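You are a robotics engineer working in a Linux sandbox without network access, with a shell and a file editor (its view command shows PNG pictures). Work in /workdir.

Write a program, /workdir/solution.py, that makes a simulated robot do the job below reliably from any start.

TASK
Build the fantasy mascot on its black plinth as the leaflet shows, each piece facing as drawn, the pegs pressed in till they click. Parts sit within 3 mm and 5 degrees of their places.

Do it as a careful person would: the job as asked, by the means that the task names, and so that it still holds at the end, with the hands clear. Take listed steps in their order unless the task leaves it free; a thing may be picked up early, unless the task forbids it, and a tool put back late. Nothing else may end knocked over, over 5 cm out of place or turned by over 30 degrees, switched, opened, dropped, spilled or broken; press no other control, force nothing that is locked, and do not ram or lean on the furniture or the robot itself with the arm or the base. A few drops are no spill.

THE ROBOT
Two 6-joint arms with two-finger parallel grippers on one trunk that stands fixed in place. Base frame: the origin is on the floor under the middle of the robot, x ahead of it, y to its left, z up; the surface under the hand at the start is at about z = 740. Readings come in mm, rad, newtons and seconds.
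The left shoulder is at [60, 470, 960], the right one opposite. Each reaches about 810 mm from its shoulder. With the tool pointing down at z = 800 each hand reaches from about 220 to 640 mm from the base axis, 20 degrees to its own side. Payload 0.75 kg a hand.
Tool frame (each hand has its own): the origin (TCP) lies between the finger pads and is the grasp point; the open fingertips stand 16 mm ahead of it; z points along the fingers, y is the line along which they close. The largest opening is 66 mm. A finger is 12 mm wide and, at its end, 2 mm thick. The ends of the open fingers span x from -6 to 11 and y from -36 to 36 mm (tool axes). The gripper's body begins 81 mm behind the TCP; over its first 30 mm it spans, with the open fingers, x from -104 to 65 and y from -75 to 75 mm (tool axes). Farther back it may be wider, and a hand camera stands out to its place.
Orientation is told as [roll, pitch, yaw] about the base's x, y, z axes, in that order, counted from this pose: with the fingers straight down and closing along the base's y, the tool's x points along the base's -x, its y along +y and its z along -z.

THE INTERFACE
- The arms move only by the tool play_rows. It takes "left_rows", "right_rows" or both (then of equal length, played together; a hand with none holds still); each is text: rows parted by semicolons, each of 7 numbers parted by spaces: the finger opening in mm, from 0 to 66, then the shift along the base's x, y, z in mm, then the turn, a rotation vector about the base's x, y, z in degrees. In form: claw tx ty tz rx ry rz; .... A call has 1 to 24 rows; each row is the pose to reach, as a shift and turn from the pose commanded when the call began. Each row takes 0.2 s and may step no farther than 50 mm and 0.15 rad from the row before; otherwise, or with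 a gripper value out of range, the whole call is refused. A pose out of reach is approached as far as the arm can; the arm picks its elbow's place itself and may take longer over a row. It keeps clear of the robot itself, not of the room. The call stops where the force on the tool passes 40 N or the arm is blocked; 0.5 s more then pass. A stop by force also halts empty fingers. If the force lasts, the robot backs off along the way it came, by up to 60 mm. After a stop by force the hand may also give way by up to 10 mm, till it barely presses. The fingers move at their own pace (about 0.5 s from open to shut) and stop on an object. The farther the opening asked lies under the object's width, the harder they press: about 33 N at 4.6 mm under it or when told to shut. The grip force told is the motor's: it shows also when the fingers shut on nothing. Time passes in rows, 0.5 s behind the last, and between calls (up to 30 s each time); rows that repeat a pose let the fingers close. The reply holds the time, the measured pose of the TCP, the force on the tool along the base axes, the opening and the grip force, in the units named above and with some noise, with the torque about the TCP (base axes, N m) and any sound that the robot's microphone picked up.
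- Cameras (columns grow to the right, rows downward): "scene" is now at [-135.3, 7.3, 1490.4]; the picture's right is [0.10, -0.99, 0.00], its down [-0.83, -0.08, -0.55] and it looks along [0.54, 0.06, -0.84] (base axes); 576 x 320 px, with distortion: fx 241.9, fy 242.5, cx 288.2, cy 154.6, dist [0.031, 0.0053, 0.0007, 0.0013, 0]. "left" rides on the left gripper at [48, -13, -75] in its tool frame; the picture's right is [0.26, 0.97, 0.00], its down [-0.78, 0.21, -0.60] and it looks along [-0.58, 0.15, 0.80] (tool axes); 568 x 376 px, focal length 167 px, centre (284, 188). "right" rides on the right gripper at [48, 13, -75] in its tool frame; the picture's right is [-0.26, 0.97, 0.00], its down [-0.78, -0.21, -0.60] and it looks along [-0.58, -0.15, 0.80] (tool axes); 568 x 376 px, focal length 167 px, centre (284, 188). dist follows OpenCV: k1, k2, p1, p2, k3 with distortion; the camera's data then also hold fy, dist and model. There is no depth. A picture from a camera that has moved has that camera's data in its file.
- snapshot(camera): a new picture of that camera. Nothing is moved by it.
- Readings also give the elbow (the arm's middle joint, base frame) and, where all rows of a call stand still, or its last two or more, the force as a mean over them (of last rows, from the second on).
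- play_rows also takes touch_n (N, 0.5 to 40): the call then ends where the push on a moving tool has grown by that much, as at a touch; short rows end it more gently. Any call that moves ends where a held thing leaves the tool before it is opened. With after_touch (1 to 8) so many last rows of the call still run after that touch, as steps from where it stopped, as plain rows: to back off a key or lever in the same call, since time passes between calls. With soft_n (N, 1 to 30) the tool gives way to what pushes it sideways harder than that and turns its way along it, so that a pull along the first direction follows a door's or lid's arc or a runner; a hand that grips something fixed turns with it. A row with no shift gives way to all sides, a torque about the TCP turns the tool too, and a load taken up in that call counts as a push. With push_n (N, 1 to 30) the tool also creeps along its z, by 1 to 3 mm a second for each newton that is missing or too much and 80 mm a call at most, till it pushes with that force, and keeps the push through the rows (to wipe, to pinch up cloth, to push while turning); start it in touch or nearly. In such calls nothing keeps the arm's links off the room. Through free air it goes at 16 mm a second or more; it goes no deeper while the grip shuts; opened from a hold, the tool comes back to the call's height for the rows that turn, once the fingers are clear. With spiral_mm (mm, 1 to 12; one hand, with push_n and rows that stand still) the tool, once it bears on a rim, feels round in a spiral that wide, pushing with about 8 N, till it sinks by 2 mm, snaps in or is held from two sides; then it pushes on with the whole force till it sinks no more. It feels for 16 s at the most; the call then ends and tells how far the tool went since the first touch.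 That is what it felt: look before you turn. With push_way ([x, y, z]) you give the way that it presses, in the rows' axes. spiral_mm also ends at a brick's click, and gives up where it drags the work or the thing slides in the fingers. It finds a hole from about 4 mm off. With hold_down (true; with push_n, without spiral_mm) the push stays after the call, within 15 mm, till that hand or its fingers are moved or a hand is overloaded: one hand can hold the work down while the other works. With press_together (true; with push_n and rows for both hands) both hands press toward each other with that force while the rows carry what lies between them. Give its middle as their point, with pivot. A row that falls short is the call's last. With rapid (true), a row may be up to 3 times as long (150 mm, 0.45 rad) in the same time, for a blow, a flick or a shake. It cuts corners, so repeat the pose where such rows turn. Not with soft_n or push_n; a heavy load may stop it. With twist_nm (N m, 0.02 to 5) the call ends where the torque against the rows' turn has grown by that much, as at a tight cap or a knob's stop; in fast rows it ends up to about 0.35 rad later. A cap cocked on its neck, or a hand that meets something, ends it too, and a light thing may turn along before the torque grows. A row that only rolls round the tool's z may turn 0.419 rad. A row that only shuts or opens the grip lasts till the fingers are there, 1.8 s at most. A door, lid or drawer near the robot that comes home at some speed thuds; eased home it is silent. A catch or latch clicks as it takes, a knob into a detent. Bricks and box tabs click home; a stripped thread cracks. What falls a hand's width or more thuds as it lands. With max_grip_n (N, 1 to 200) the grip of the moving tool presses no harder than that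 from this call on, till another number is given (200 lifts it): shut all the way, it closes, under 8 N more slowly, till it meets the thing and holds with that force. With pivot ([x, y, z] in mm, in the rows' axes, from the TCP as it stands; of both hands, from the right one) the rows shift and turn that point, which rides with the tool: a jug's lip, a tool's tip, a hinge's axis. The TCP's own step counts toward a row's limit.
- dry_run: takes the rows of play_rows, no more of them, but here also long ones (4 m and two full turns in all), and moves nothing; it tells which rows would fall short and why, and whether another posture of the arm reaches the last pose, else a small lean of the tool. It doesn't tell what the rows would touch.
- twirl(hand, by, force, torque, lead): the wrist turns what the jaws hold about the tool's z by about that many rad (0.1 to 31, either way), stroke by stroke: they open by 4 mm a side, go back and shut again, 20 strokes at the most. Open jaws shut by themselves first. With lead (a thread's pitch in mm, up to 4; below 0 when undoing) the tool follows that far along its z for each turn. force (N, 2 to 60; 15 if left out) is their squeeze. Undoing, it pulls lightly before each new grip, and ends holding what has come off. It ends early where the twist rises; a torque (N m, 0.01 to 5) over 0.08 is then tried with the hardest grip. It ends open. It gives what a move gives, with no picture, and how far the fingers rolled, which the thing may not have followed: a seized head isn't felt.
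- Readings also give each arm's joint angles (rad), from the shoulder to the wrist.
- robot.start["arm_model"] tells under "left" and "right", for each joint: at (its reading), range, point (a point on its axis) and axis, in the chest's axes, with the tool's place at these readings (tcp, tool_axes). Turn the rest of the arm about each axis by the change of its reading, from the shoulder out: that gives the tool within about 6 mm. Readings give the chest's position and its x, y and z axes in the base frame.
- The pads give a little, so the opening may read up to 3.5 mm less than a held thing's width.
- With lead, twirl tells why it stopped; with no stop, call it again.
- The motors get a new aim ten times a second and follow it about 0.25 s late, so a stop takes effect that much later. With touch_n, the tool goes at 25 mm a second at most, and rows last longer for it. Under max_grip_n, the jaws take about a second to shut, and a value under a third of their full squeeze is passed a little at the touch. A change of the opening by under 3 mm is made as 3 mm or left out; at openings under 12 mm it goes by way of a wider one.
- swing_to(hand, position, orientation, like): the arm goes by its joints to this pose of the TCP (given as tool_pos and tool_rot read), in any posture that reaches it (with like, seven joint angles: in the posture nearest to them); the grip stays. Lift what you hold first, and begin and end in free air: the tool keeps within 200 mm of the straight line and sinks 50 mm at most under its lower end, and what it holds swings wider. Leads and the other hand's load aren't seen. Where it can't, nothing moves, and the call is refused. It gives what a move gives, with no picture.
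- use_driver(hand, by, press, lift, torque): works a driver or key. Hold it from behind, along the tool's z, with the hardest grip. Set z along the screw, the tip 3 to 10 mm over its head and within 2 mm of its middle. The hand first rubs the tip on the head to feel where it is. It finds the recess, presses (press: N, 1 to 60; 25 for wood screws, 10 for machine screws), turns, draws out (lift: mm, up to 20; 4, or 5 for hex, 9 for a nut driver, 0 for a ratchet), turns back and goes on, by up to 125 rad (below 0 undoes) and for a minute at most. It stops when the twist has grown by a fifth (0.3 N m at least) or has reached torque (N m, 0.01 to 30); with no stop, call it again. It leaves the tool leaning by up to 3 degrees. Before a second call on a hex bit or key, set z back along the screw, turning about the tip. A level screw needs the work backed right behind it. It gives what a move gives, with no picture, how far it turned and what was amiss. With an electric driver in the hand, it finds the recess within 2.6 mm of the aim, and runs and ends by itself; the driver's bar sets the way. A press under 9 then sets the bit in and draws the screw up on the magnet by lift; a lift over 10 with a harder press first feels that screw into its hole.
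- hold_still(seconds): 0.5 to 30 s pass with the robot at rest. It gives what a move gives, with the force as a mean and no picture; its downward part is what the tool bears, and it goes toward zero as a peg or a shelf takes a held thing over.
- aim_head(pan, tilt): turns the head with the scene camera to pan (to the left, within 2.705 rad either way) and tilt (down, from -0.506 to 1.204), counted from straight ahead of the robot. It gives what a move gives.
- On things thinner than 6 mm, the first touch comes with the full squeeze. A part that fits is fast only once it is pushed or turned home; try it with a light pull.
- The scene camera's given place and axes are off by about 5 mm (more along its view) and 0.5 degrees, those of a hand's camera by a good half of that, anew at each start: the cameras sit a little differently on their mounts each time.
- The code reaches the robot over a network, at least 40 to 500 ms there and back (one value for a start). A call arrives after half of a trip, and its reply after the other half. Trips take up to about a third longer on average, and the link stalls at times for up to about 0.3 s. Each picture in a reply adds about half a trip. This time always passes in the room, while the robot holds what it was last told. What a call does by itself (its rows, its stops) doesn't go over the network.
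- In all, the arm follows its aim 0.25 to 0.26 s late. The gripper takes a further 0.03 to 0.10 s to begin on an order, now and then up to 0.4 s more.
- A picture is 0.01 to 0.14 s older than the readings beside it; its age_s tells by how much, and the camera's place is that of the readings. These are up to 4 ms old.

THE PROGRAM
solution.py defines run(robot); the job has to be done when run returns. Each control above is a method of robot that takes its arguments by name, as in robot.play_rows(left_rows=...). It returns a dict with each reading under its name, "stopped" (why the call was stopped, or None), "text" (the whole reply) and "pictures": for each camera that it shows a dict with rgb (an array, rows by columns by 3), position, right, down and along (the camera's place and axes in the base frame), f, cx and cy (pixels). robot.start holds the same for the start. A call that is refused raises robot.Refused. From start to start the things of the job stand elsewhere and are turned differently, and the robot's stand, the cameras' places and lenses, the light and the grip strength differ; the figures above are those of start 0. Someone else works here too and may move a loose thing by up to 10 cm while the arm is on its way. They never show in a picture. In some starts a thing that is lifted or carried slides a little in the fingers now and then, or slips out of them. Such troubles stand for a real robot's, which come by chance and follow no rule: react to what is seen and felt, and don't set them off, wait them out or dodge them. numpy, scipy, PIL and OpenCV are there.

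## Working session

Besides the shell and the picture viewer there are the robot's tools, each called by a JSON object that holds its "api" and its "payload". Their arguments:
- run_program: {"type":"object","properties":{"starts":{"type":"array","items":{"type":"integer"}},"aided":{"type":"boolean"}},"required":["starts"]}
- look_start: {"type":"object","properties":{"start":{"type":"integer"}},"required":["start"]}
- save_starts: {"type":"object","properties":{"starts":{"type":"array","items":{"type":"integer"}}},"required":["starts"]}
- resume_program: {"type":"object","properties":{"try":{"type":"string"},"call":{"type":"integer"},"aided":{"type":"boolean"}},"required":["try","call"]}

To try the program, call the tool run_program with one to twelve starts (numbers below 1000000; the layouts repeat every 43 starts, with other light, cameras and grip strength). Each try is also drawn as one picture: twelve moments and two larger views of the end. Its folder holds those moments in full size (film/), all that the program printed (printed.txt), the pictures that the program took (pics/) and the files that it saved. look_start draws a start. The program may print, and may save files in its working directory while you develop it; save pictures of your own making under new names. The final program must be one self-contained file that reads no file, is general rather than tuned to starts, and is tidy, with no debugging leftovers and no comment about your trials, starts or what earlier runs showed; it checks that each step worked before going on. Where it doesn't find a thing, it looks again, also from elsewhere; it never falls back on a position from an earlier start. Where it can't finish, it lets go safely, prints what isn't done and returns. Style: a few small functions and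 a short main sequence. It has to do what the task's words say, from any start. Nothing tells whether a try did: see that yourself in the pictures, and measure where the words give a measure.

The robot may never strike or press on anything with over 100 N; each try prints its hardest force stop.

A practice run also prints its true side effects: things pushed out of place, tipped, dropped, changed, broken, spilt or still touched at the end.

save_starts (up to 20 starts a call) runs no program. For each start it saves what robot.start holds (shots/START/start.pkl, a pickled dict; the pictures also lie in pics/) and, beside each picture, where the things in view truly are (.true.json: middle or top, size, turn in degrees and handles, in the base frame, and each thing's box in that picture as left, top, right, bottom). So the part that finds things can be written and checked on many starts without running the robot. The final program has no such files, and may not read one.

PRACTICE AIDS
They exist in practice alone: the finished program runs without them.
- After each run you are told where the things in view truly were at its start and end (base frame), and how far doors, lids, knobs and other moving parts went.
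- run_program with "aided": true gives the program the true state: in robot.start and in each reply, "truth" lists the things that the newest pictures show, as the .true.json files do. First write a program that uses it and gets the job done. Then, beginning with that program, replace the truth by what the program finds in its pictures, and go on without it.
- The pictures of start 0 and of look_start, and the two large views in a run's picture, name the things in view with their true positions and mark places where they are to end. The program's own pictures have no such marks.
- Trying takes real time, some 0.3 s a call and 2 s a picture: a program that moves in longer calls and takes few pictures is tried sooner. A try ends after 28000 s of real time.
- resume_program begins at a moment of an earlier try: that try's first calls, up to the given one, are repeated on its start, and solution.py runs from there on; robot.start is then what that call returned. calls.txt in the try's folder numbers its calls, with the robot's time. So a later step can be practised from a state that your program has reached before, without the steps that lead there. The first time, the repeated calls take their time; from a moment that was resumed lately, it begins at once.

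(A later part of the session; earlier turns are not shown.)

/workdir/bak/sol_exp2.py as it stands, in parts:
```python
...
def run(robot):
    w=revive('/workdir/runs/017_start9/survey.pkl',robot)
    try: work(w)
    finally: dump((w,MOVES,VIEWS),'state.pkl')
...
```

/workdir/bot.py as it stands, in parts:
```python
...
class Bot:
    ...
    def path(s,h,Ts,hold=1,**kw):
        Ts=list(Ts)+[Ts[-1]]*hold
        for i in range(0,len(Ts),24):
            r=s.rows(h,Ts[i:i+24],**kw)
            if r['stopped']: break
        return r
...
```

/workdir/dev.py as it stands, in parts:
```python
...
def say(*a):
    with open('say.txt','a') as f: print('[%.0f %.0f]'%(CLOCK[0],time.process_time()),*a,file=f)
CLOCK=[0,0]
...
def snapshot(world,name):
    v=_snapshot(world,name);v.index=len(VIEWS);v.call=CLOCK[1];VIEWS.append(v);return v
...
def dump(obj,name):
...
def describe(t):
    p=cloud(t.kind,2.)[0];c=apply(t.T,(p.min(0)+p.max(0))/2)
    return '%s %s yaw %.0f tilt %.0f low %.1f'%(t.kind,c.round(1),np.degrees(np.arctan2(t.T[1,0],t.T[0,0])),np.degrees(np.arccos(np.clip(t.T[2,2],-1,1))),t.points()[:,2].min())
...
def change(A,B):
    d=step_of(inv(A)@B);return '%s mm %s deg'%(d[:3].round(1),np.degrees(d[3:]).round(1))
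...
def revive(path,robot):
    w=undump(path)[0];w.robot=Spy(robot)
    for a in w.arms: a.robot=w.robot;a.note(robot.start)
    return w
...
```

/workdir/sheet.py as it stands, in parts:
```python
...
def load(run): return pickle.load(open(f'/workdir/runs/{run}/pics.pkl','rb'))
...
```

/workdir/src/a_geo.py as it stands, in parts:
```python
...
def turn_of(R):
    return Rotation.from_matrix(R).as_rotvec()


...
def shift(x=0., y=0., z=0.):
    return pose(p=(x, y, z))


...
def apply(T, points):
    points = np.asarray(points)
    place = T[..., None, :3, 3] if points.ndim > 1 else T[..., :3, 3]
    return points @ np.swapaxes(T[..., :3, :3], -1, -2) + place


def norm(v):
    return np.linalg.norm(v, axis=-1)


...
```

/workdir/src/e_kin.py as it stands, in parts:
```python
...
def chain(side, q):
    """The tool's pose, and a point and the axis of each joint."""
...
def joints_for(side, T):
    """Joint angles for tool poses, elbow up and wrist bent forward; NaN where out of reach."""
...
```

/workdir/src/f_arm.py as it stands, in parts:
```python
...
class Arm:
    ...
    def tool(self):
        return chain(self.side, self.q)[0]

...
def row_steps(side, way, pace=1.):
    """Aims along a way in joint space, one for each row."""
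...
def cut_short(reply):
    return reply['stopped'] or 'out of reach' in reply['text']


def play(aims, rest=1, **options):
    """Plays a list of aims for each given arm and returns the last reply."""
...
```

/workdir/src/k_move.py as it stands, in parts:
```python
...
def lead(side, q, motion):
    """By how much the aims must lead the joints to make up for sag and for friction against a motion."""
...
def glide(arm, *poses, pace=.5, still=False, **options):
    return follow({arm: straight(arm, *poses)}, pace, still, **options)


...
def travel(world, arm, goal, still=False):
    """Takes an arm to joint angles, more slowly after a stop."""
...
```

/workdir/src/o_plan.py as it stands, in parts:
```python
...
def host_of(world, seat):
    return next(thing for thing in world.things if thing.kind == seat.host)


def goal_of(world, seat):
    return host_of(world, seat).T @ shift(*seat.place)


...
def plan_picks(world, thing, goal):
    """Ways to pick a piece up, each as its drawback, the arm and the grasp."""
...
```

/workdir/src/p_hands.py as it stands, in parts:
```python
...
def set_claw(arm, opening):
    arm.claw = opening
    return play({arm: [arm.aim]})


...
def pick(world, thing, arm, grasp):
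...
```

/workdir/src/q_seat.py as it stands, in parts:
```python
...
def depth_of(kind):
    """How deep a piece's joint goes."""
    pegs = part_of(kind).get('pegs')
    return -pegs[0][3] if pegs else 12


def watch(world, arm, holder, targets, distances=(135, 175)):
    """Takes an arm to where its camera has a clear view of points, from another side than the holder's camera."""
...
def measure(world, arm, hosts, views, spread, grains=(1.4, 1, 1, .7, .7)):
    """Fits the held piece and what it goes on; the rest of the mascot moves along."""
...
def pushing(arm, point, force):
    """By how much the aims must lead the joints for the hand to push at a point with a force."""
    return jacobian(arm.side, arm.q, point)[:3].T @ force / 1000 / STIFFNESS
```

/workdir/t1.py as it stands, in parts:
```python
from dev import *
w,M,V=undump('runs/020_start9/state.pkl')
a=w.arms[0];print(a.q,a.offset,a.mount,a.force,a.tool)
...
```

```bash
cd /workdir && tail -n +11 runs/025_start9/say.txt | grep -v settle
```

```text
[354 3]   measure [0.18 0.18] [ 5588. 29465.] grip [-1.2 -3.6  0.6] mm [-5.   1.2  0.3] deg host [ 0.5 -0.6 -0.1] mm [ 0.2 -0.1  0.1] deg
[354 3] 27 piece [-1.8 -2.9 28. ] mm [-4.9  1.6  0.1] deg [-1.2  0.6 -2.6]
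[363 4]   measure [0.189 0.199] [ 5445. 34984.] grip [ 0.3 -0.2 -0.1] mm [ 0.1 -0.  -0.2] deg host [ 0.1 -0.1  0.1] mm [-0.2 -0.  -0.1] deg
[363 4] 16 piece [ 1.4 -0.3 16.6] mm [ 0.2  0.  -0.2] deg [ 0.9 -1.  -2.9]
[372 4]   measure [0.205 0.231] [ 5587. 36870.] grip [0.3 2.5 0.2] mm [ 2.9 -0.4  0.3] deg host [ 0.2 -0.2 -0. ] mm [ 0.1 -0.  -0.1] deg
[372 4] 3 piece [ 2.2 -1.4 11.6] mm [ 2.  -0.4  0.3] deg [-1.7  1.7  9.1]
[376 4] unit [ 0.     2.018  1.339 -1.026 -1.5   -0.121] [ 0.895  0.673  1.773  2.059  0.549 -2.409]
[378 4] 0 [-0.12  0.11 -0.02] [-0.001 -0.001  0.001] [ 2.3 -2.7 14.7] None 21.7
[378 5]   measure [0.291 0.262] [ 5789. 36435.] grip [-0.4  5.7  0.7] mm [5.4 0.6 0.5] deg host [0.2 0.1 0.1] mm [ 0.   0.1 -0. ] deg
[378 5]    at [ 2.5 -2.  11.5] mm [4.  0.4 0.7] deg
[382 5] 4 [-0.16  0.42 -0.95] [-0.002 -0.007 -0.002] [ 1.2 -3.5 17.2] None 21.3
[382 5]   measure [0.214 0.221] [ 5803. 36555.] grip [-0.1 -0.5  1.1] mm [-0.2 -0.1  0.5] deg host [-0.2  0.1 -0. ] mm [-0.  -0.1  0. ] deg
[382 5]    at [ 2.3 -1.8 11.6] mm [3.9 0.2 1. ] deg
[385 5] 8 [-0.72  1.95 -3.77] [ 0.001 -0.007 -0.002] [ 1.8 -4.  20.5] None 21.0
[385 6]   measure [0.742 0.249] [ 5639. 38443.] grip [ 0.3 -1.7  3. ] mm [-1.3 -0.6  2.7] deg host [-0.2  0.   0.2] mm [-0.   0.   0.1] deg
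[385 6]    at [ 2.2 -1.5 11.2] mm [ 2.8 -0.5  3.5] deg
[388 6] 12 [-2.56  2.53 -5.12] [ 0.007 -0.002 -0.009] [-2.7  1.4 23.8] None 20.6
[388 6]   measure [0.212 0.219] [ 5511. 39233.] grip [ 1.4 -0.7  1.3] mm [-0.8 -1.6  1.1] deg host [-0.   0.  -0.3] mm [ 0.1 -0.1  0. ] deg
[388 6]    at [ 1.9 -1.7 11.6] mm [ 2.3 -1.9  4.3] deg
[391 6] 16 [ -7.37  11.53 -27.29] [ 0.057  0.023 -0.002] [ 0.2 -1.2 14.7] None 14.0
[391 6]   measure [0.901 0.224] [ 2823. 28535.] grip [-1.2 -4.  -1.2] mm [-3.5  3.1 -1.8] deg host [-0.2  0.3  0. ] mm [-0.  -0.2  0.2] deg
[391 6]    at [ -3.1   6.7 -12.2] mm [1.9 2.2 2.8] deg
[394 6] 20 [ -7.31  11.65 -27.42] [0.056 0.02  0.   ] [ 0.5 -1.  21. ] None 14.0
[394 7]   measure [0.956 0.197] [ 2751. 28442.] grip [-1.  -0.3 -1.1] mm [0.7 2.6 1.4] deg host [ 0.  -0.1  0.1] mm [-0.  0.  0.] deg
[394 7]    at [ -3.9   6.5 -13.5] mm [2.4 4.6 4.4] deg
[397 7] 23 [ -7.58  12.34 -27.99] [ 0.058  0.025 -0.002] [-3.5  5.2 25.7] None 14.0
[397 7]   measure [0.875 0.194] [ 2464. 27592.] grip [-1.4 -0.5 -0.9] mm [0.5 1.7 1.2] deg host [ 0.  -0.1 -0. ] mm [-0.  0.  0.] deg
[397 7]    at [ -5.5   6.8 -15. ] mm [3.1 6.5 5.5] deg
[397 7]   measure [0.816 0.195] [ 2468. 27492.] grip [-2.5 -0.6 -0.8] mm [-0.9  4.7 -0.7] deg host [ 0.2 -0.1 -0. ] mm [-0. -0. -0.] deg
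[397 7] pressed [ -8.1   6.  -15.6] mm [ 1.9 11.2  4.9] deg
[403 8]   measure [0.889 0.197] [ 2612. 27932.] grip [-1.9 -0.2 -0.5] mm [-1.   3.9 -0.5] deg host [-0.2 -0.1 -0.1] mm [-0.  0.  0.] deg
[403 8] relaxed [ -9.5   5.6 -15.6] mm [ 0.9 15.1  4.7] deg [ 0.4 -1.9 -1.5]
[408 8] free [0.799 0.16 ] [ -7.9   6.  -15.8] mm [ 3.1 11.2  4.4] deg
```

```bash
cd /workdir && cp solution.py bak/sol_exp3.py && cat > solution.py <<'EOF'
import sys; sys.path.insert(0,'/workdir')
from dev import *
def run(robot):
    w=revive('/workdir/runs/017_start9/survey.pkl',robot)
    arm=w.arms[0];q0=np.array([0.895,0.6,1.773,2.059,0.549,-2.409]);travel(w,arm,q0,still=True)
    base=arm.aim;T0=chain(1,base)[0]
    def rep(name,f,n=10):
        X=[];Q=[]
        for i in range(n): f(i);X.append(np.r_[arm.tool[:3,3],1000*turn_of(arm.tool[:3,:3]@T0[:3,:3].T)]);Q.append((arm.reading-base)*1000)
        X=np.array(X);say(name,'sd',X.std(0).round(2),'q mean',np.mean(Q,0).round(1),'q sd',np.std(Q,0).round(1));say('     x',(X[:,0]-X[0,0]).round(1),'z',(X[:,2]-X[0,2]).round(1))
    rep('still',lambda i:play({arm:[base]}),6)
    up=joints_for(1,shift(z=.05)@T0)
    rep('tiny',lambda i:play({arm:[up if i%2==0 else base]}))
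    up4=joints_for(1,shift(z=12)@T0)
    rep('12 up and down',lambda i:play({arm:[up4,up4,up4,base]},rest=2))
    d=np.array([4,0,0,0,0,0])/1000
    rep('waist from +',lambda i:play({arm:[base+2*d,base+2*d,base]},rest=2),8)
    rep('waist from -',lambda i:play({arm:[base-2*d,base-2*d,base]},rest=2),8)
    d=np.array([5,16,11,7,6,6])/1000
    rep('dither',lambda i:play({arm:[base+k*d for k in(1.2,1.2,-1,-1,.8,.8,-.6,-.6,.4,.4,-.2,0)]},rest=1),8)
    for k in range(8):
        play({arm:[base+np.array([k,0,0,0,0,0])/1000]});say(k,((arm.reading-base)*1000).round(1))
EOF
```

```text
(no output)
```

{"api": "resume_program", "payload": {"try": "017_start9", "call": 180}}

```text
start 9: the program ran to its end; ended at 439 s after 59 calls; force stops 0; side effects: none; picture: runs/026_start9/film.png
truly, at the start (base frame, mm): mascot plinth middle [380.0, -14.0, 751.0], turned 8.0 degrees; mascot body middle [278.0, 201.0, 773.0], turned -83.0 degrees; front leg middle [249.0, 364.0, 749.0], turned 149.0 degrees; front leg middle [330.0, 263.0, 749.0], turned -7.0 degrees; big hind leg middle [464.0, 310.0, 791.0], turned -91.0 degrees; big hind leg middle [503.0, 378.0, 750.0], turned 9.0 degrees; back spine middle [352.0, -190.0, 771.0], turned -88.0 degrees; back spine middle [354.0, -231.0, 771.0], turned 92.0 degrees; back spine middle [357.0, -276.0, 771.0], turned 2.0 degrees; back spine middle [357.0, -321.0, 771.0], turned -88.0 degrees; back spine middle [359.0, -363.0, 771.0], turned 92.0 degrees; ruffed neck middle [568.0, 234.0, 757.0], turned -171.0 degrees; curved tail middle [539.0, 118.0, 748.0], turned -47.0 degrees; left wing middle [567.0, -470.0, 744.0], turned -130.0 degrees; right wing middle [568.0, -313.0, 747.0], turned 150.0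 degrees; mascot head middle [392.0, 407.0, 761.0], turned 88.0 degrees
truly, at the end (base frame, mm): mascot plinth middle [380.0, -14.0, 751.0], turned 8.0 degrees; mascot body middle [278.0, 201.0, 773.0], turned -83.0 degrees; front leg middle [249.0, 364.0, 749.0], turned 149.0 degrees; front leg middle [330.0, 263.0, 749.0], turned -7.0 degrees; big hind leg middle [464.0, 310.0, 791.0], turned -91.0 degrees; big hind leg middle [503.0, 378.0, 750.0], turned 9.0 degrees; back spine middle [352.0, -190.0, 771.0], turned -88.0 degrees; back spine middle [354.0, -231.0, 771.0], turned 92.0 degrees; ruffed neck middle [568.0, 234.0, 757.0], turned -171.0 degrees; curved tail middle [539.0, 118.0, 748.0], turned -47.0 degrees; left wing middle [567.0, -470.0, 744.0], turned -130.0 degrees; right wing middle [568.0, -313.0, 747.0], turned 150.0 degrees; mascot head middle [392.0, 407.0, 761.0], turned 88.0 degrees; tail flame middle [536.0, -5.0, 747.0], turned -108.0 degrees; left horn middle [255.0, -304.0, 744.0], turned -23.0 degrees; left ear middle [308.0, -459.0, 745.0], turned -40.0 degrees
```

```bash
cd /workdir && cat runs/026_start9/say.txt
```

```text
[333 1] still sd [0.09 0.2  0.1  0.01 0.19 0.42] q mean [-45.7  13.7   9.2 -26.3 -16.2  -6. ] q sd [0.3 0.6 0.7 0.8 0.6 0.5]
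[333 1]      x [ 0.  -0.   0.2  0.2  0.2  0.2] z [ 0.  -0.1 -0.1 -0.2 -0.2 -0.3]
[346 1] tiny sd [0.4  0.04 0.24 1.22 2.21 1.16] q mean [-44.5  15.4  10.  -17.7 -14.5 -10.5] q sd [0.6 0.4 1.4 4.1 1.6 2.2]
[346 1]      x [ 0.   0.1  0.1 -0.1 -0.3 -0.6 -0.7 -0.8 -1.  -0.9] z [ 0.  -0.  -0.1 -0.2 -0.3 -0.4 -0.5 -0.6 -0.7 -0.6]
[368 1] 12 up and down sd [0.4  0.25 0.23 1.61 3.56 1.41] q mean [-42.6  11.6  15.3 -22.2 -16.6 -16.2] q sd [0.4 0.6 1.4 3.3 2.4 5.1]
[368 1]      x [ 0.  -1.  -1.5 -1.3 -0.8 -1.1 -1.3 -1.1 -1.3 -1. ] z [ 0.  -0.1 -0.5 -0.3 -0.3 -0.5 -0.3 -0.5 -0.8 -0.7]
[384 1] waist from + sd [0.36 0.2  0.15 2.17 2.23 1.23] q mean [-43.   14.1  13.2 -22.2 -15.1 -15.3] q sd [0.3 1.4 0.7 6.2 1.6 6.5]
[384 1]      x [0.  0.2 0.3 0.4 0.8 1.  1.  0.5] z [ 0.  -0.   0.  -0.1 -0.1 -0.2 -0.3 -0.5]
[400 1] waist from - sd [0.36 0.13 0.22 0.99 7.04 2.4 ] q mean [-43.5  17.3  13.7 -13.2 -10.2 -16.3] q sd [0.6 0.8 0.7 4.3 2.  9.9]
[400 1]      x [ 0.  -0.4  0.5  0.2 -0.1  0.8  0.4  0.6] z [ 0.  -0.4  0.2 -0.1 -0.5  0.1 -0.3 -0.1]
[428 1] dither sd [0.78 0.57 0.7  1.53 7.45 3.1 ] q mean [-38.9  28.2  11.4 -13.9 -11.6 -13. ] q sd [1.  2.3 3.5 5.1 2.1 9.2]
[428 1]      x [ 0.  -1.1 -0.7 -1.2 -0.9  0.8 -0.4 -1.9] z [ 0.  -1.8 -1.9 -2.3 -2.4 -1.9 -1.9 -2.1]
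[429 1] 0 [-37.7  25.8  16.5 -11.1 -12.  -14.8]
[431 1] 1 [-37.3  25.6  16.4  -9.3 -13.  -16.5]
[432 1] 2 [-37.1  25.7  15.9  -7.4 -14.  -19.6]
[433 1] 3 [-36.4  25.1  16.9  -3.1 -15.6 -23.1]
[435 1] 4 [-37.1  25.6  15.4  -7.9 -14.4 -19.8]
[436 1] 5 [-37.1  25.6  15.4  -7.9 -14.4 -19.8]
[437 1] 6 [-38.   26.   14.5  -9.6 -14.1 -18.5]
[439 1] 7 [-37.3  25.7  14.8  -5.2 -15.9 -23.2]
```

```bash
cd /workdir && sed -i 's/arm=w.arms\[0\];q0=/arm=w.arms[0];travel(w,arm.other,home(arm.other));q0=/; s/0.895,0.6,1.773/0.895,0.5,1.773/' solution.py
```

```text
(no output)
```

{"api": "resume_program", "payload": {"try": "017_start9", "call": 180}}

```text
start 9: the program ran to its end; ended at 442 s after 60 calls; force stops 0; side effects: none; picture: runs/027_start9/film.png
truly, at the start (base frame, mm): mascot plinth middle [380.0, -14.0, 751.0], turned 8.0 degrees; mascot body middle [278.0, 201.0, 773.0], turned -83.0 degrees; front leg middle [249.0, 364.0, 749.0], turned 149.0 degrees; front leg middle [330.0, 263.0, 749.0], turned -7.0 degrees; big hind leg middle [464.0, 310.0, 791.0], turned -91.0 degrees; big hind leg middle [503.0, 378.0, 750.0], turned 9.0 degrees; back spine middle [352.0, -190.0, 771.0], turned -88.0 degrees; back spine middle [354.0, -231.0, 771.0], turned 92.0 degrees; back spine middle [357.0, -276.0, 771.0], turned 2.0 degrees; back spine middle [357.0, -321.0, 771.0], turned -88.0 degrees; back spine middle [359.0, -363.0, 771.0], turned 92.0 degrees; ruffed neck middle [568.0, 234.0, 757.0], turned -171.0 degrees; curved tail middle [539.0, 118.0, 748.0], turned -47.0 degrees; left wing middle [567.0, -470.0, 744.0], turned -130.0 degrees; right wing middle [568.0, -313.0, 747.0], turned 150.0 degrees; mascot head middle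 [392.0, 407.0, 761.0], turned 88.0 degrees
truly, at the end (base frame, mm): mascot plinth middle [380.0, -14.0, 751.0], turned 8.0 degrees; mascot body middle [278.0, 201.0, 773.0], turned -83.0 degrees; front leg middle [249.0, 364.0, 749.0], turned 149.0 degrees; front leg middle [330.0, 263.0, 749.0], turned -7.0 degrees; big hind leg middle [464.0, 310.0, 791.0], turned -91.0 degrees; big hind leg middle [503.0, 378.0, 750.0], turned 9.0 degrees; back spine middle [359.0, -363.0, 771.0], turned 92.0 degrees; ruffed neck middle [568.0, 234.0, 757.0], turned -171.0 degrees; curved tail middle [539.0, 118.0, 748.0], turned -47.0 degrees; left wing middle [567.0, -470.0, 744.0], turned -130.0 degrees; right wing middle [568.0, -313.0, 747.0], turned 150.0 degrees; mascot head middle [392.0, 407.0, 761.0], turned 88.0 degrees; tail flame middle [536.0, -5.0, 747.0], turned -108.0 degrees; left horn middle [255.0, -304.0, 744.0], turned -23.0 degrees; left ear middle [308.0, -459.0, 745.0], turned -40.0 degrees; right horn middle [276.0, -151.0, 746.0], turned 12.0 degrees
```

```bash
cd /workdir && cat runs/027_start9/say.txt
```

```text
[336 1] still sd [0.21 0.26 0.16 0.09 0.43 0.74] q mean [ 0.3  9.5 12.  -8.7 -2.2  3.5] q sd [0.3 0.6 1.7 2.3 0.6 1.9]
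[336 1]      x [0.  0.2 0.3 0.4 0.5 0.6] z [0.  0.1 0.2 0.3 0.4 0.4]
[350 1] tiny sd [0.1  0.05 0.17 1.39 1.47 0.97] q mean [  0.7  10.8   9.4 -10.   -4.8   6.7] q sd [0.3 0.3 1.1 4.9 1.  5.2]
[350 1]      x [ 0.   0.1  0.   0.  -0.1  0.1  0.1  0.2  0.2  0.2] z [ 0.   0.  -0.3 -0.3 -0.4 -0.3 -0.4 -0.5 -0.3 -0.3]
[372 1] 12 up and down sd [0.75 0.22 0.53 1.86 1.79 1.91] q mean [ -1.    7.9   4.5 -10.1  -5.6   5.5] q sd [0.8 0.5 1.7 3.5 1.7 4.2]
[372 1]      x [ 0.  -0.7 -0.5  0.2  0.  -0.1  0.6  0.5  1.4  1.8] z [ 0.  -0.9 -0.4  0.4  0.5  0.5  0.1 -0.4  0.7  0.7]
[387 1] waist from + sd [0.59 0.56 0.41 1.84 3.17 1.15] q mean [  0.6  11.4   1.  -10.1  -0.6   8.2] q sd [1.7 0.9 1.1 6.4 2.  8.6]
[387 1]      x [0.  1.6 0.8 0.8 0.5 0.5 1.8 0.3] z [ 0.  -0.8 -0.9 -1.5 -1.2 -1.1 -0.8 -1. ]
[403 1] waist from - sd [0.63 0.46 0.43 1.43 1.68 0.95] q mean [-1.7 12.7  3.9 -6.5 -4.5  9.8] q sd [1.6 0.4 0.7 3.2 1.  3.3]
[403 1]      x [ 0.  -1.6 -0.7 -0.7 -2.1 -0.4 -0.8 -0.9] z [ 0.  -0.6 -1.2 -0.8 -0.6 -1.1 -1.3 -1.4]
[431 1] dither sd [1.4  0.98 1.24 2.56 2.7  2.7 ] q mean [-0.8 19.2  4.8 -4.8 -2.3  1.4] q sd [2.  4.2 5.5 6.9 1.7 6.9]
[431 1]      x [ 0.   3.8  2.5  2.2  2.9  1.6 -0.8  1.3] z [ 0.   1.   0.3  1.6  0.3  1.8 -0.7  3.5]
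[433 1] 0 [-2.3 10.6 11.5 -3.1 -0.9 -3.3]
[434 1] 1 [-0.4 10.4 11.6  2.4 -1.5 -6. ]
[435 1] 2 [ 1.3 10.9 10.6  6.5 -2.2 -6.4]
[437 1] 3 [ 1.1 11.3  9.8  4.5 -1.5 -5. ]
[438 1] 4 [  1.1  11.3   8.2 -11.1  -1.4   8.9]
[440 1] 5 [  1.3  11.5   7.2 -11.7  -1.8   9.1]
[441 1] 6 [ 3.2 11.3  7.8 -7.4 -3.6  5.7]
[442 1] 7 [ 5.6 11.9  6.4 -8.1 -2.8  7. ]
```

```bash
cd /workdir && cat >> src/q_seat.py <<'EOF'


def offset_of(arm, goal):
    """Where the end of the held piece's joint is in the frame of its seat, and how the piece is turned there."""
    T, kind = inv(goal) @ arm.load.T, arm.load.kind
    tip = JOINTS.get(kind, 0) - depth_of(kind) * UP
    return apply(T, tip) - tip, turn_of(T[:3, :3])


def line_up(arm, goal, height, mm=.6, tries=6):
    """Steers the held piece to a height over its seat. Tells whether it was there already."""
    for count in range(tries):
        off, turned = offset_of(arm, goal)
        say('    off', off.round(2), np.degrees(turned).round(1))  # DEV
        if norm(off[:2]) < mm and abs(off[2] - height) < 1 and norm(turned) < .02:
            break
        T = goal @ shift(z=height) @ inv(arm.grip)
        glide(arm, T, pace=.3, still=True)
        arm.trim = arm.trim + .35 * np.clip(joints_for(arm.side, T) - arm.q, -.01, .01)
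    return count == 0
EOF
cat > solution.py <<'EOF'
import sys; sys.path.insert(0,'/workdir')
from dev import *
def run(robot):
    w=revive('/workdir/runs/017_start9/survey.pkl',robot)
    try: work(w)
    finally: dump((w,MOVES,VIEWS),'state.pkl')
def work(w):
  for seat in SEATS[0],SEATS[2]:
    P=sorted([p+(t,) for t in w.things if t.kind==seat.kind for p in plan_picks(w,t,goal_of(w,seat)) if p[3]==0],key=lambda p:p[0])
    cost,arm,g,n,t=P[0];say(cost,arm.name,g.G[0,:3],n,describe(t))
    pick(w,t,arm,g)
    d=depth_of(t.kind);host=host_of(w,seat)
    travel(w,arm,joints_for(arm.side,goal_of(w,seat)@shift(z=d+12)@inv(arm.grip)),still=True)
    watch(w,arm.other,arm,apply(goal_of(w,seat),np.array([[0,0,3.],[0,0,15],[0,0,45]])))
    look=lambda s=(1.5,.04):measure(w,arm,[host],[snapshot(w,a.name) for a in w.arms],s)
    look()
    for k in range(4):
        for i in range(4):
            if line_up(arm,goal_of(w,seat),d+2) and i: break
            look()
        T=shift(z=d-4-offset_of(arm,goal_of(w,seat))[0][2])@arm.tool;glide(arm,T,pace=.1);say('lag',arm.tool[2,3]-T[2,3],offset_of(arm,goal_of(w,seat)),arm.force)
        look();say('in?',offset_of(arm,goal_of(w,seat)))
        if offset_of(arm,goal_of(w,seat))[0][2]<d-2: break
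    glide(arm,goal_of(w,seat)@inv(arm.grip),pace=.1)
    base=arm.aim;point=goal_of(w,seat)[:3,3];T0=arm.tool;q0=arm.q
    unitpush=pushing(arm,point,-UP)
    say('unit',unitpush*1000,arm.q)
    for F in (0,4,8,12,16,19):
        r=play({arm:[base+unitpush*F]},rest=2);say(F,(arm.tool[:3,3]-T0[:3,3]).round(2),((arm.q-q0)*1000).round(),arm.force,r['stopped'],arm.opening)
        look((3,.1));say('   at',change(goal_of(w,seat),t.T))
        if 'click' in r['text'] or cut_short(r): break
    play({arm:row_steps(arm.side,np.array([arm.aim,arm.reading+lead(arm.side,arm.q,0)]),.3)},rest=2)
    set_claw(arm,g.passage[0]+12);arm.load=None;t.seated=True
    glide(arm,arm.tool@shift(z=-BACK),pace=.3)
    V=[snapshot(w,a.name) for a in w.arms];r=fit([[t],[host]],V,[(2,.05),(2,.01)],(1.4,1,1,.7,.7));say('free',r.misfit,change(goal_of(w,seat),t.T))
    dump((w,),'ck%d.pkl'%(180+CLOCK[1]))
EOF
```

```text
(no output)
```

{"api": "resume_program", "payload": {"try": "017_start9", "call": 180}}

```text
start 9: the program ran to its end; ended at 501 s after 116 calls; force stops 0; side effects: none; picture: runs/028_start9/film.png
truly, at the start (base frame, mm): mascot plinth middle [380.0, -14.0, 751.0], turned 8.0 degrees; mascot body middle [278.0, 201.0, 773.0], turned -83.0 degrees; front leg middle [249.0, 364.0, 749.0], turned 149.0 degrees; front leg middle [330.0, 263.0, 749.0], turned -7.0 degrees; big hind leg middle [464.0, 310.0, 791.0], turned -91.0 degrees; big hind leg middle [503.0, 378.0, 750.0], turned 9.0 degrees; back spine middle [352.0, -190.0, 771.0], turned -88.0 degrees; back spine middle [354.0, -231.0, 771.0], turned 92.0 degrees; back spine middle [357.0, -276.0, 771.0], turned 2.0 degrees; back spine middle [357.0, -321.0, 771.0], turned -88.0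 degrees; back spine middle [359.0, -363.0, 771.0], turned 92.0 degrees; ruffed neck middle [568.0, 234.0, 757.0], turned -171.0 degrees; curved tail middle [539.0, 118.0, 748.0], turned -47.0 degrees; left wing middle [567.0, -470.0, 744.0], turned -130.0 degrees; right wing middle [568.0, -313.0, 747.0], turned 150.0 degrees; mascot head middle [392.0, 407.0, 761.0], turned 88.0 degrees
truly, at the end (base frame, mm): mascot plinth middle [380.0, -14.0, 751.0], turned 8.0 degrees; mascot body middle [278.0, 201.0, 773.0], turned -83.0 degrees; front leg middle [335.0, -37.0, 792.0], turned 8.0 degrees; front leg middle [330.0, 263.0, 749.0], turned -7.0 degrees; big hind leg middle [422.0, -25.0, 791.0], turned 9.0 degrees; big hind leg middle [503.0, 378.0, 750.0], turned 9.0 degrees; back spine middle [352.0, -190.0, 771.0], turned -88.0 degrees; back spine middle [354.0, -231.0, 771.0], turned 92.0 degrees; ruffed neck middle [568.0, 234.0, 757.0], turned -171.0 degrees; curved tail middle [539.0, 118.0, 748.0], turned -47.0 degrees; left wing middle [567.0, -470.0, 744.0], turned -130.0 degrees; right wing middle [568.0, -313.0, 747.0], turned 150.0 degrees; mascot head middle [392.0, 407.0, 761.0], turned 88.0 degrees; tail flame middle [536.0, -5.0, 747.0], turned -108.0 degrees; left horn middle [255.0, -304.0, 744.0], turned -23.0 degrees; left ear middle [308.0, -459.0, 745.0], turned -40.0 degrees
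```

```bash
cd /workdir && cat runs/028_start9/say.txt | grep -v "settle\|measure"
```

```text
[0 1] 0.6570074464594947 left [[ 0.004  1.     0.002 -0.011]
 [ 0.5   -0.    -0.866  9.258]
 [-0.866  0.004 -0.5   55.568]] 0 front leg [254.2 363.4 748. ] yaw 148 tilt 89 low 738.8
[325 2]   before pick [0.153] [2101.] [-0.  -1.3 -0.5] mm [-0.2  0.4 -0.8] deg claw 39.89210319519043
[330 2]   at grasp [ 1.  -0.5  0.2] mm [-0.1 -0.1 -0. ] deg [-1.7  0.4  0.2]
[331 2]   shut front leg 21.3 [22.544] 32.4
[333 2]   in hand [0.144] [3958.] [ 0.5  0.1 -0.6] mm [ 0.7 -0.5 -0.8] deg
[341 3]   watch 0.46101983862226303 [4. 4. 4.] [ 0.679  0.47  -0.564] 0.04795080488208479
[347 3]     off [-3.19 -1.48 23.9 ] [-0.6  0.4 -0.3]
[351 3]     off [-0.8  -1.   13.23] [ 0.2 -0.1  0.2]
[353 3]     off [-1.18 -0.44 13.36] [ 0.2 -0.1 -0.2]
[354 3]     off [ 1.48  1.36 13.17] [ 0.2 -0.1  0.1]
[356 3]     off [-0.28 -0.34 14.17] [-0.   0.   0.1]
[356 4]     off [ 0.18 -0.54 14.76] [ 0.   0.2 -0.1]
[360 4] lag 1.627550350407546 (array([-0.528, -0.996,  9.664]), array([-0.004,  0.004, -0.004])) [-4.2  6.2  5.3]
[360 4] in? (array([-0.125, -0.851, 10.036]), array([ 0.004,  0.009, -0.005]))
[360 4]     off [-0.13 -0.85 10.04] [ 0.2  0.5 -0.3]
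[363 4]     off [ 1.87 -0.54 15.4 ] [-0.3 -0.1  0.2]
[365 4]     off [-1.04  1.06 13.4 ] [ 0.3  0.2 -0.4]
[367 4]     off [-1.18 -0.25 13.77] [0.2 0.2 0.1]
[369 4]     off [-0.47 -0.38 14.68] [-0.   0.1  0.1]
[369 4]     off [ 0.17 -0.59 15.54] [0.2 0.  0. ]
[372 4]     off [-1.55  0.18 14.67] [ 0.   0.1 -0.2]
[374 4]     off [ 0.57 -0.32 15.15] [-0.1 -0.4  0.1]
[376 4]     off [-0.76  0.02 14.15] [ 0.  0. -0.]
[377 4]     off [ 1.83  0.2  15.7 ] [-0.3 -0.1 -0. ]
[379 4]     off [ 1.02  0.22 14.87] [-0.1  0.1  0.1]
[381 5]     off [ 0.96 -0.74 15.3 ] [-0.1  0.1  0. ]
[384 5]     off [-0.57 -0.16 14.5 ] [-0.2 -0.  -0.1]
[384 5]     off [-0.09 -0.04 14.57] [-0.3 -0.  -0.2]
[388 5] lag -1.412423581925168 (array([-0.763,  0.498,  6.536]), array([ 0.   , -0.   , -0.005])) [-4.4  5.6  4.5]
[388 5] in? (array([-0.213, -0.104,  6.958]), array([-0.003,  0.005, -0.004]))
[391 5] unit [ 0.     2.021  1.33  -0.868 -1.734  0.029] [ 0.909  0.69   1.818  2.242  0.568 -2.589]
[392 5] 0 [ 0.1 -0.2  0. ] [ 0.  0. -1. -1. -0.  1.] [-4.5  6.   5.7] None 21.3
[392 6]    at [ 0.2 -0.4  1.1] mm [ 0.4  0.2 -0.5] deg
[396 6] 4 [ 0.63 -1.08  0.03] [ 2.  1. -6. -4. -9. 10.] [-4.3  6.2  9.2] None 21.3
[396 6]    at [ 0.1 -0.4  1. ] mm [ 1.2  0.4 -0.3] deg
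[399 6] 8 [ 0.93 -1.79 -0.08] [ 2.  3. -9. -4. -7.  9.] [-3.5  5.1 13.8] None 21.3
[399 6]    at [ 0.1 -0.4  0.9] mm [ 1.9  0.5 -0.3] deg
[402 6] 12 [ 0.73 -1.77 -0.77] [  3.   3.  -9.  -5. -12.  11.] [-1.3  2.5 13.7] None 21.3
[402 7]    at [ 0.1 -0.3  0.7] mm [ 2.1  0.6 -0.7] deg
[405 7] 16 [ 1.04 -1.26 -2.55] [  1.   7. -11. -10. -11.  15.] [-0.2 -0.4 18.4] None 21.0
[405 7]    at [ 0.1 -0.2  0.7] mm [ 1.7  0.6 -1.8] deg
[408 7] 19 [ 0.9  -1.24 -3.07] [  3.   8.  -9.  -1. -12.   3.] [ 1.6 -2.8 19.9] None 21.0
[408 7]    at [ 0.1 -0.3  0.7] mm [ 1.6  0.4 -2.6] deg
[416 8] free [0.156 0.144] [ 0.  -0.1  0.9] mm [ 0.   0.1 -0.6] deg
[416 9] 0.7684380279489142 left [[-0.344 -0.844  0.412  1.396]
 [-0.933  0.259 -0.25   5.025]
 [ 0.104 -0.471 -0.876 47.718]] 0 hind leg [469.2 309.8 787. ] yaw -92 tilt 1 low 745.9
[422 9]   before pick [0.297] [1619.] [ 0.6  0.3 -0.5] mm [0.5 0.9 0.5] deg claw 59.37573432922363
[429 9]   at grasp [-1.2 -0.5 -0.5] mm [0.2 0.  0. ] deg [ 5.2 -0.1 -2.4]
[431 9]   shut hind leg 37.1 [40.876] 33.3
[433 9]   in hand [0.269] [3380.] [-0.1 -0.2 -0.1] mm [-0.2 -0.4  0.2] deg
[439 11]   watch 1.3890725004682243 [4. 4. 4.] [-0.558  0.726 -0.401] 0.4033978347487284
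[452 11]     off [-0.54 -0.27 25.79] [ 0.1 -0.  -0.1]
[455 11]     off [ 1.77 -0.61 13.98] [-0.2 -0.2 -0. ]
[457 11]     off [ 0.27  0.95 13.01] [0.2 0.  0.1]
[459 11]     off [-0.13 -0.63 13.59] [-0.1  0.1 -0.2]
[460 11]     off [ 0.6  -0.31 14.05] [-0.1 -0.2  0.1]
[462 11]     off [ 0.44 -0.05 14.26] [-0.1 -0.1  0.1]
[462 11]     off [ 0.68 -0.06 14.3 ] [-0.3  0.1  0. ]
[465 11]     off [ 0.05  1.08 14.36] [0.2 0.  0.2]
[467 11]     off [ 0.06 -0.42 14.74] [-0.1  0.  -0.1]
[467 11]     off [ 0.16 -0.1  14.57] [-0.3  0.  -0.1]
[471 11] lag 1.449657796027509 (array([-0.625,  0.076,  9.463]), array([-0.008, -0.001, -0.003])) [ 1.1 -1.3  4. ]
[471 12] in? (array([-0.156,  0.076,  8.406]), array([-0.015,  0.003, -0.003]))
[474 12] unit [ 0.     2.16   1.381  0.765  0.735 -0.225] [ 1.013  0.843  1.187 -0.43   0.74   2.662]
[476 12] 0 [ 0.1 -0.2  0. ] [-0.  1. -1.  1.  0. -2.] [-6.  11.3  2.1] None 37.1
[476 12]    at [-0.2 -0.2  1.4] mm [-0.8 -0.1  0. ] deg
[479 12] 4 [ 0.43 -1.1  -0.32] [  1.   7. -13.   3.  10. -11.] [-7.1 11.3  5.9] None 37.1
[479 12]    at [-0.1 -0.5  1.1] mm [-0.  -0.1  0. ] deg
[482 12] 8 [ 0.93 -1.5  -0.62] [  1.  10. -18.   3.  13.  -8.] [-5.9 10.5 11.5] None 36.8
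[482 13]    at [-0.  -0.3  0.9] mm [0.6 0.2 0.7] deg
[485 13] 12 [ 1.01 -1.8  -0.93] [  1.  11. -18.  -0.  11.  -2.] [ 1.7 -2.  13.8] None 36.8
[485 13]    at [-0.  -0.3  0.7] mm [0.9 0.3 1. ] deg
[488 13]    TEXT 106 play_rows ['heard: snap'] ['heard']
[488 13] 16 [ 1.22 -0.9  -1.83] [ -0.  11. -16.   1.  10.  -5.] [-0.8  1.8 18.3] None 36.8
[488 13]    at [ 0.2 -0.  -0. ] mm [0.  0.4 1. ] deg
[491 13] 19 [ 1.32 -0.4  -1.95] [ -0.  11. -16.  -1.  12.  -5.] [ 2.3 -2.1 19.4] None 36.8
[491 14]    at [ 0.2 -0.  -0. ] mm [-0.4  0.4  1.1] deg
[499 14] free [0.183 0.145] [ 0.1  0.1 -0.1] mm [-0.1  0.4  1.3] deg
```

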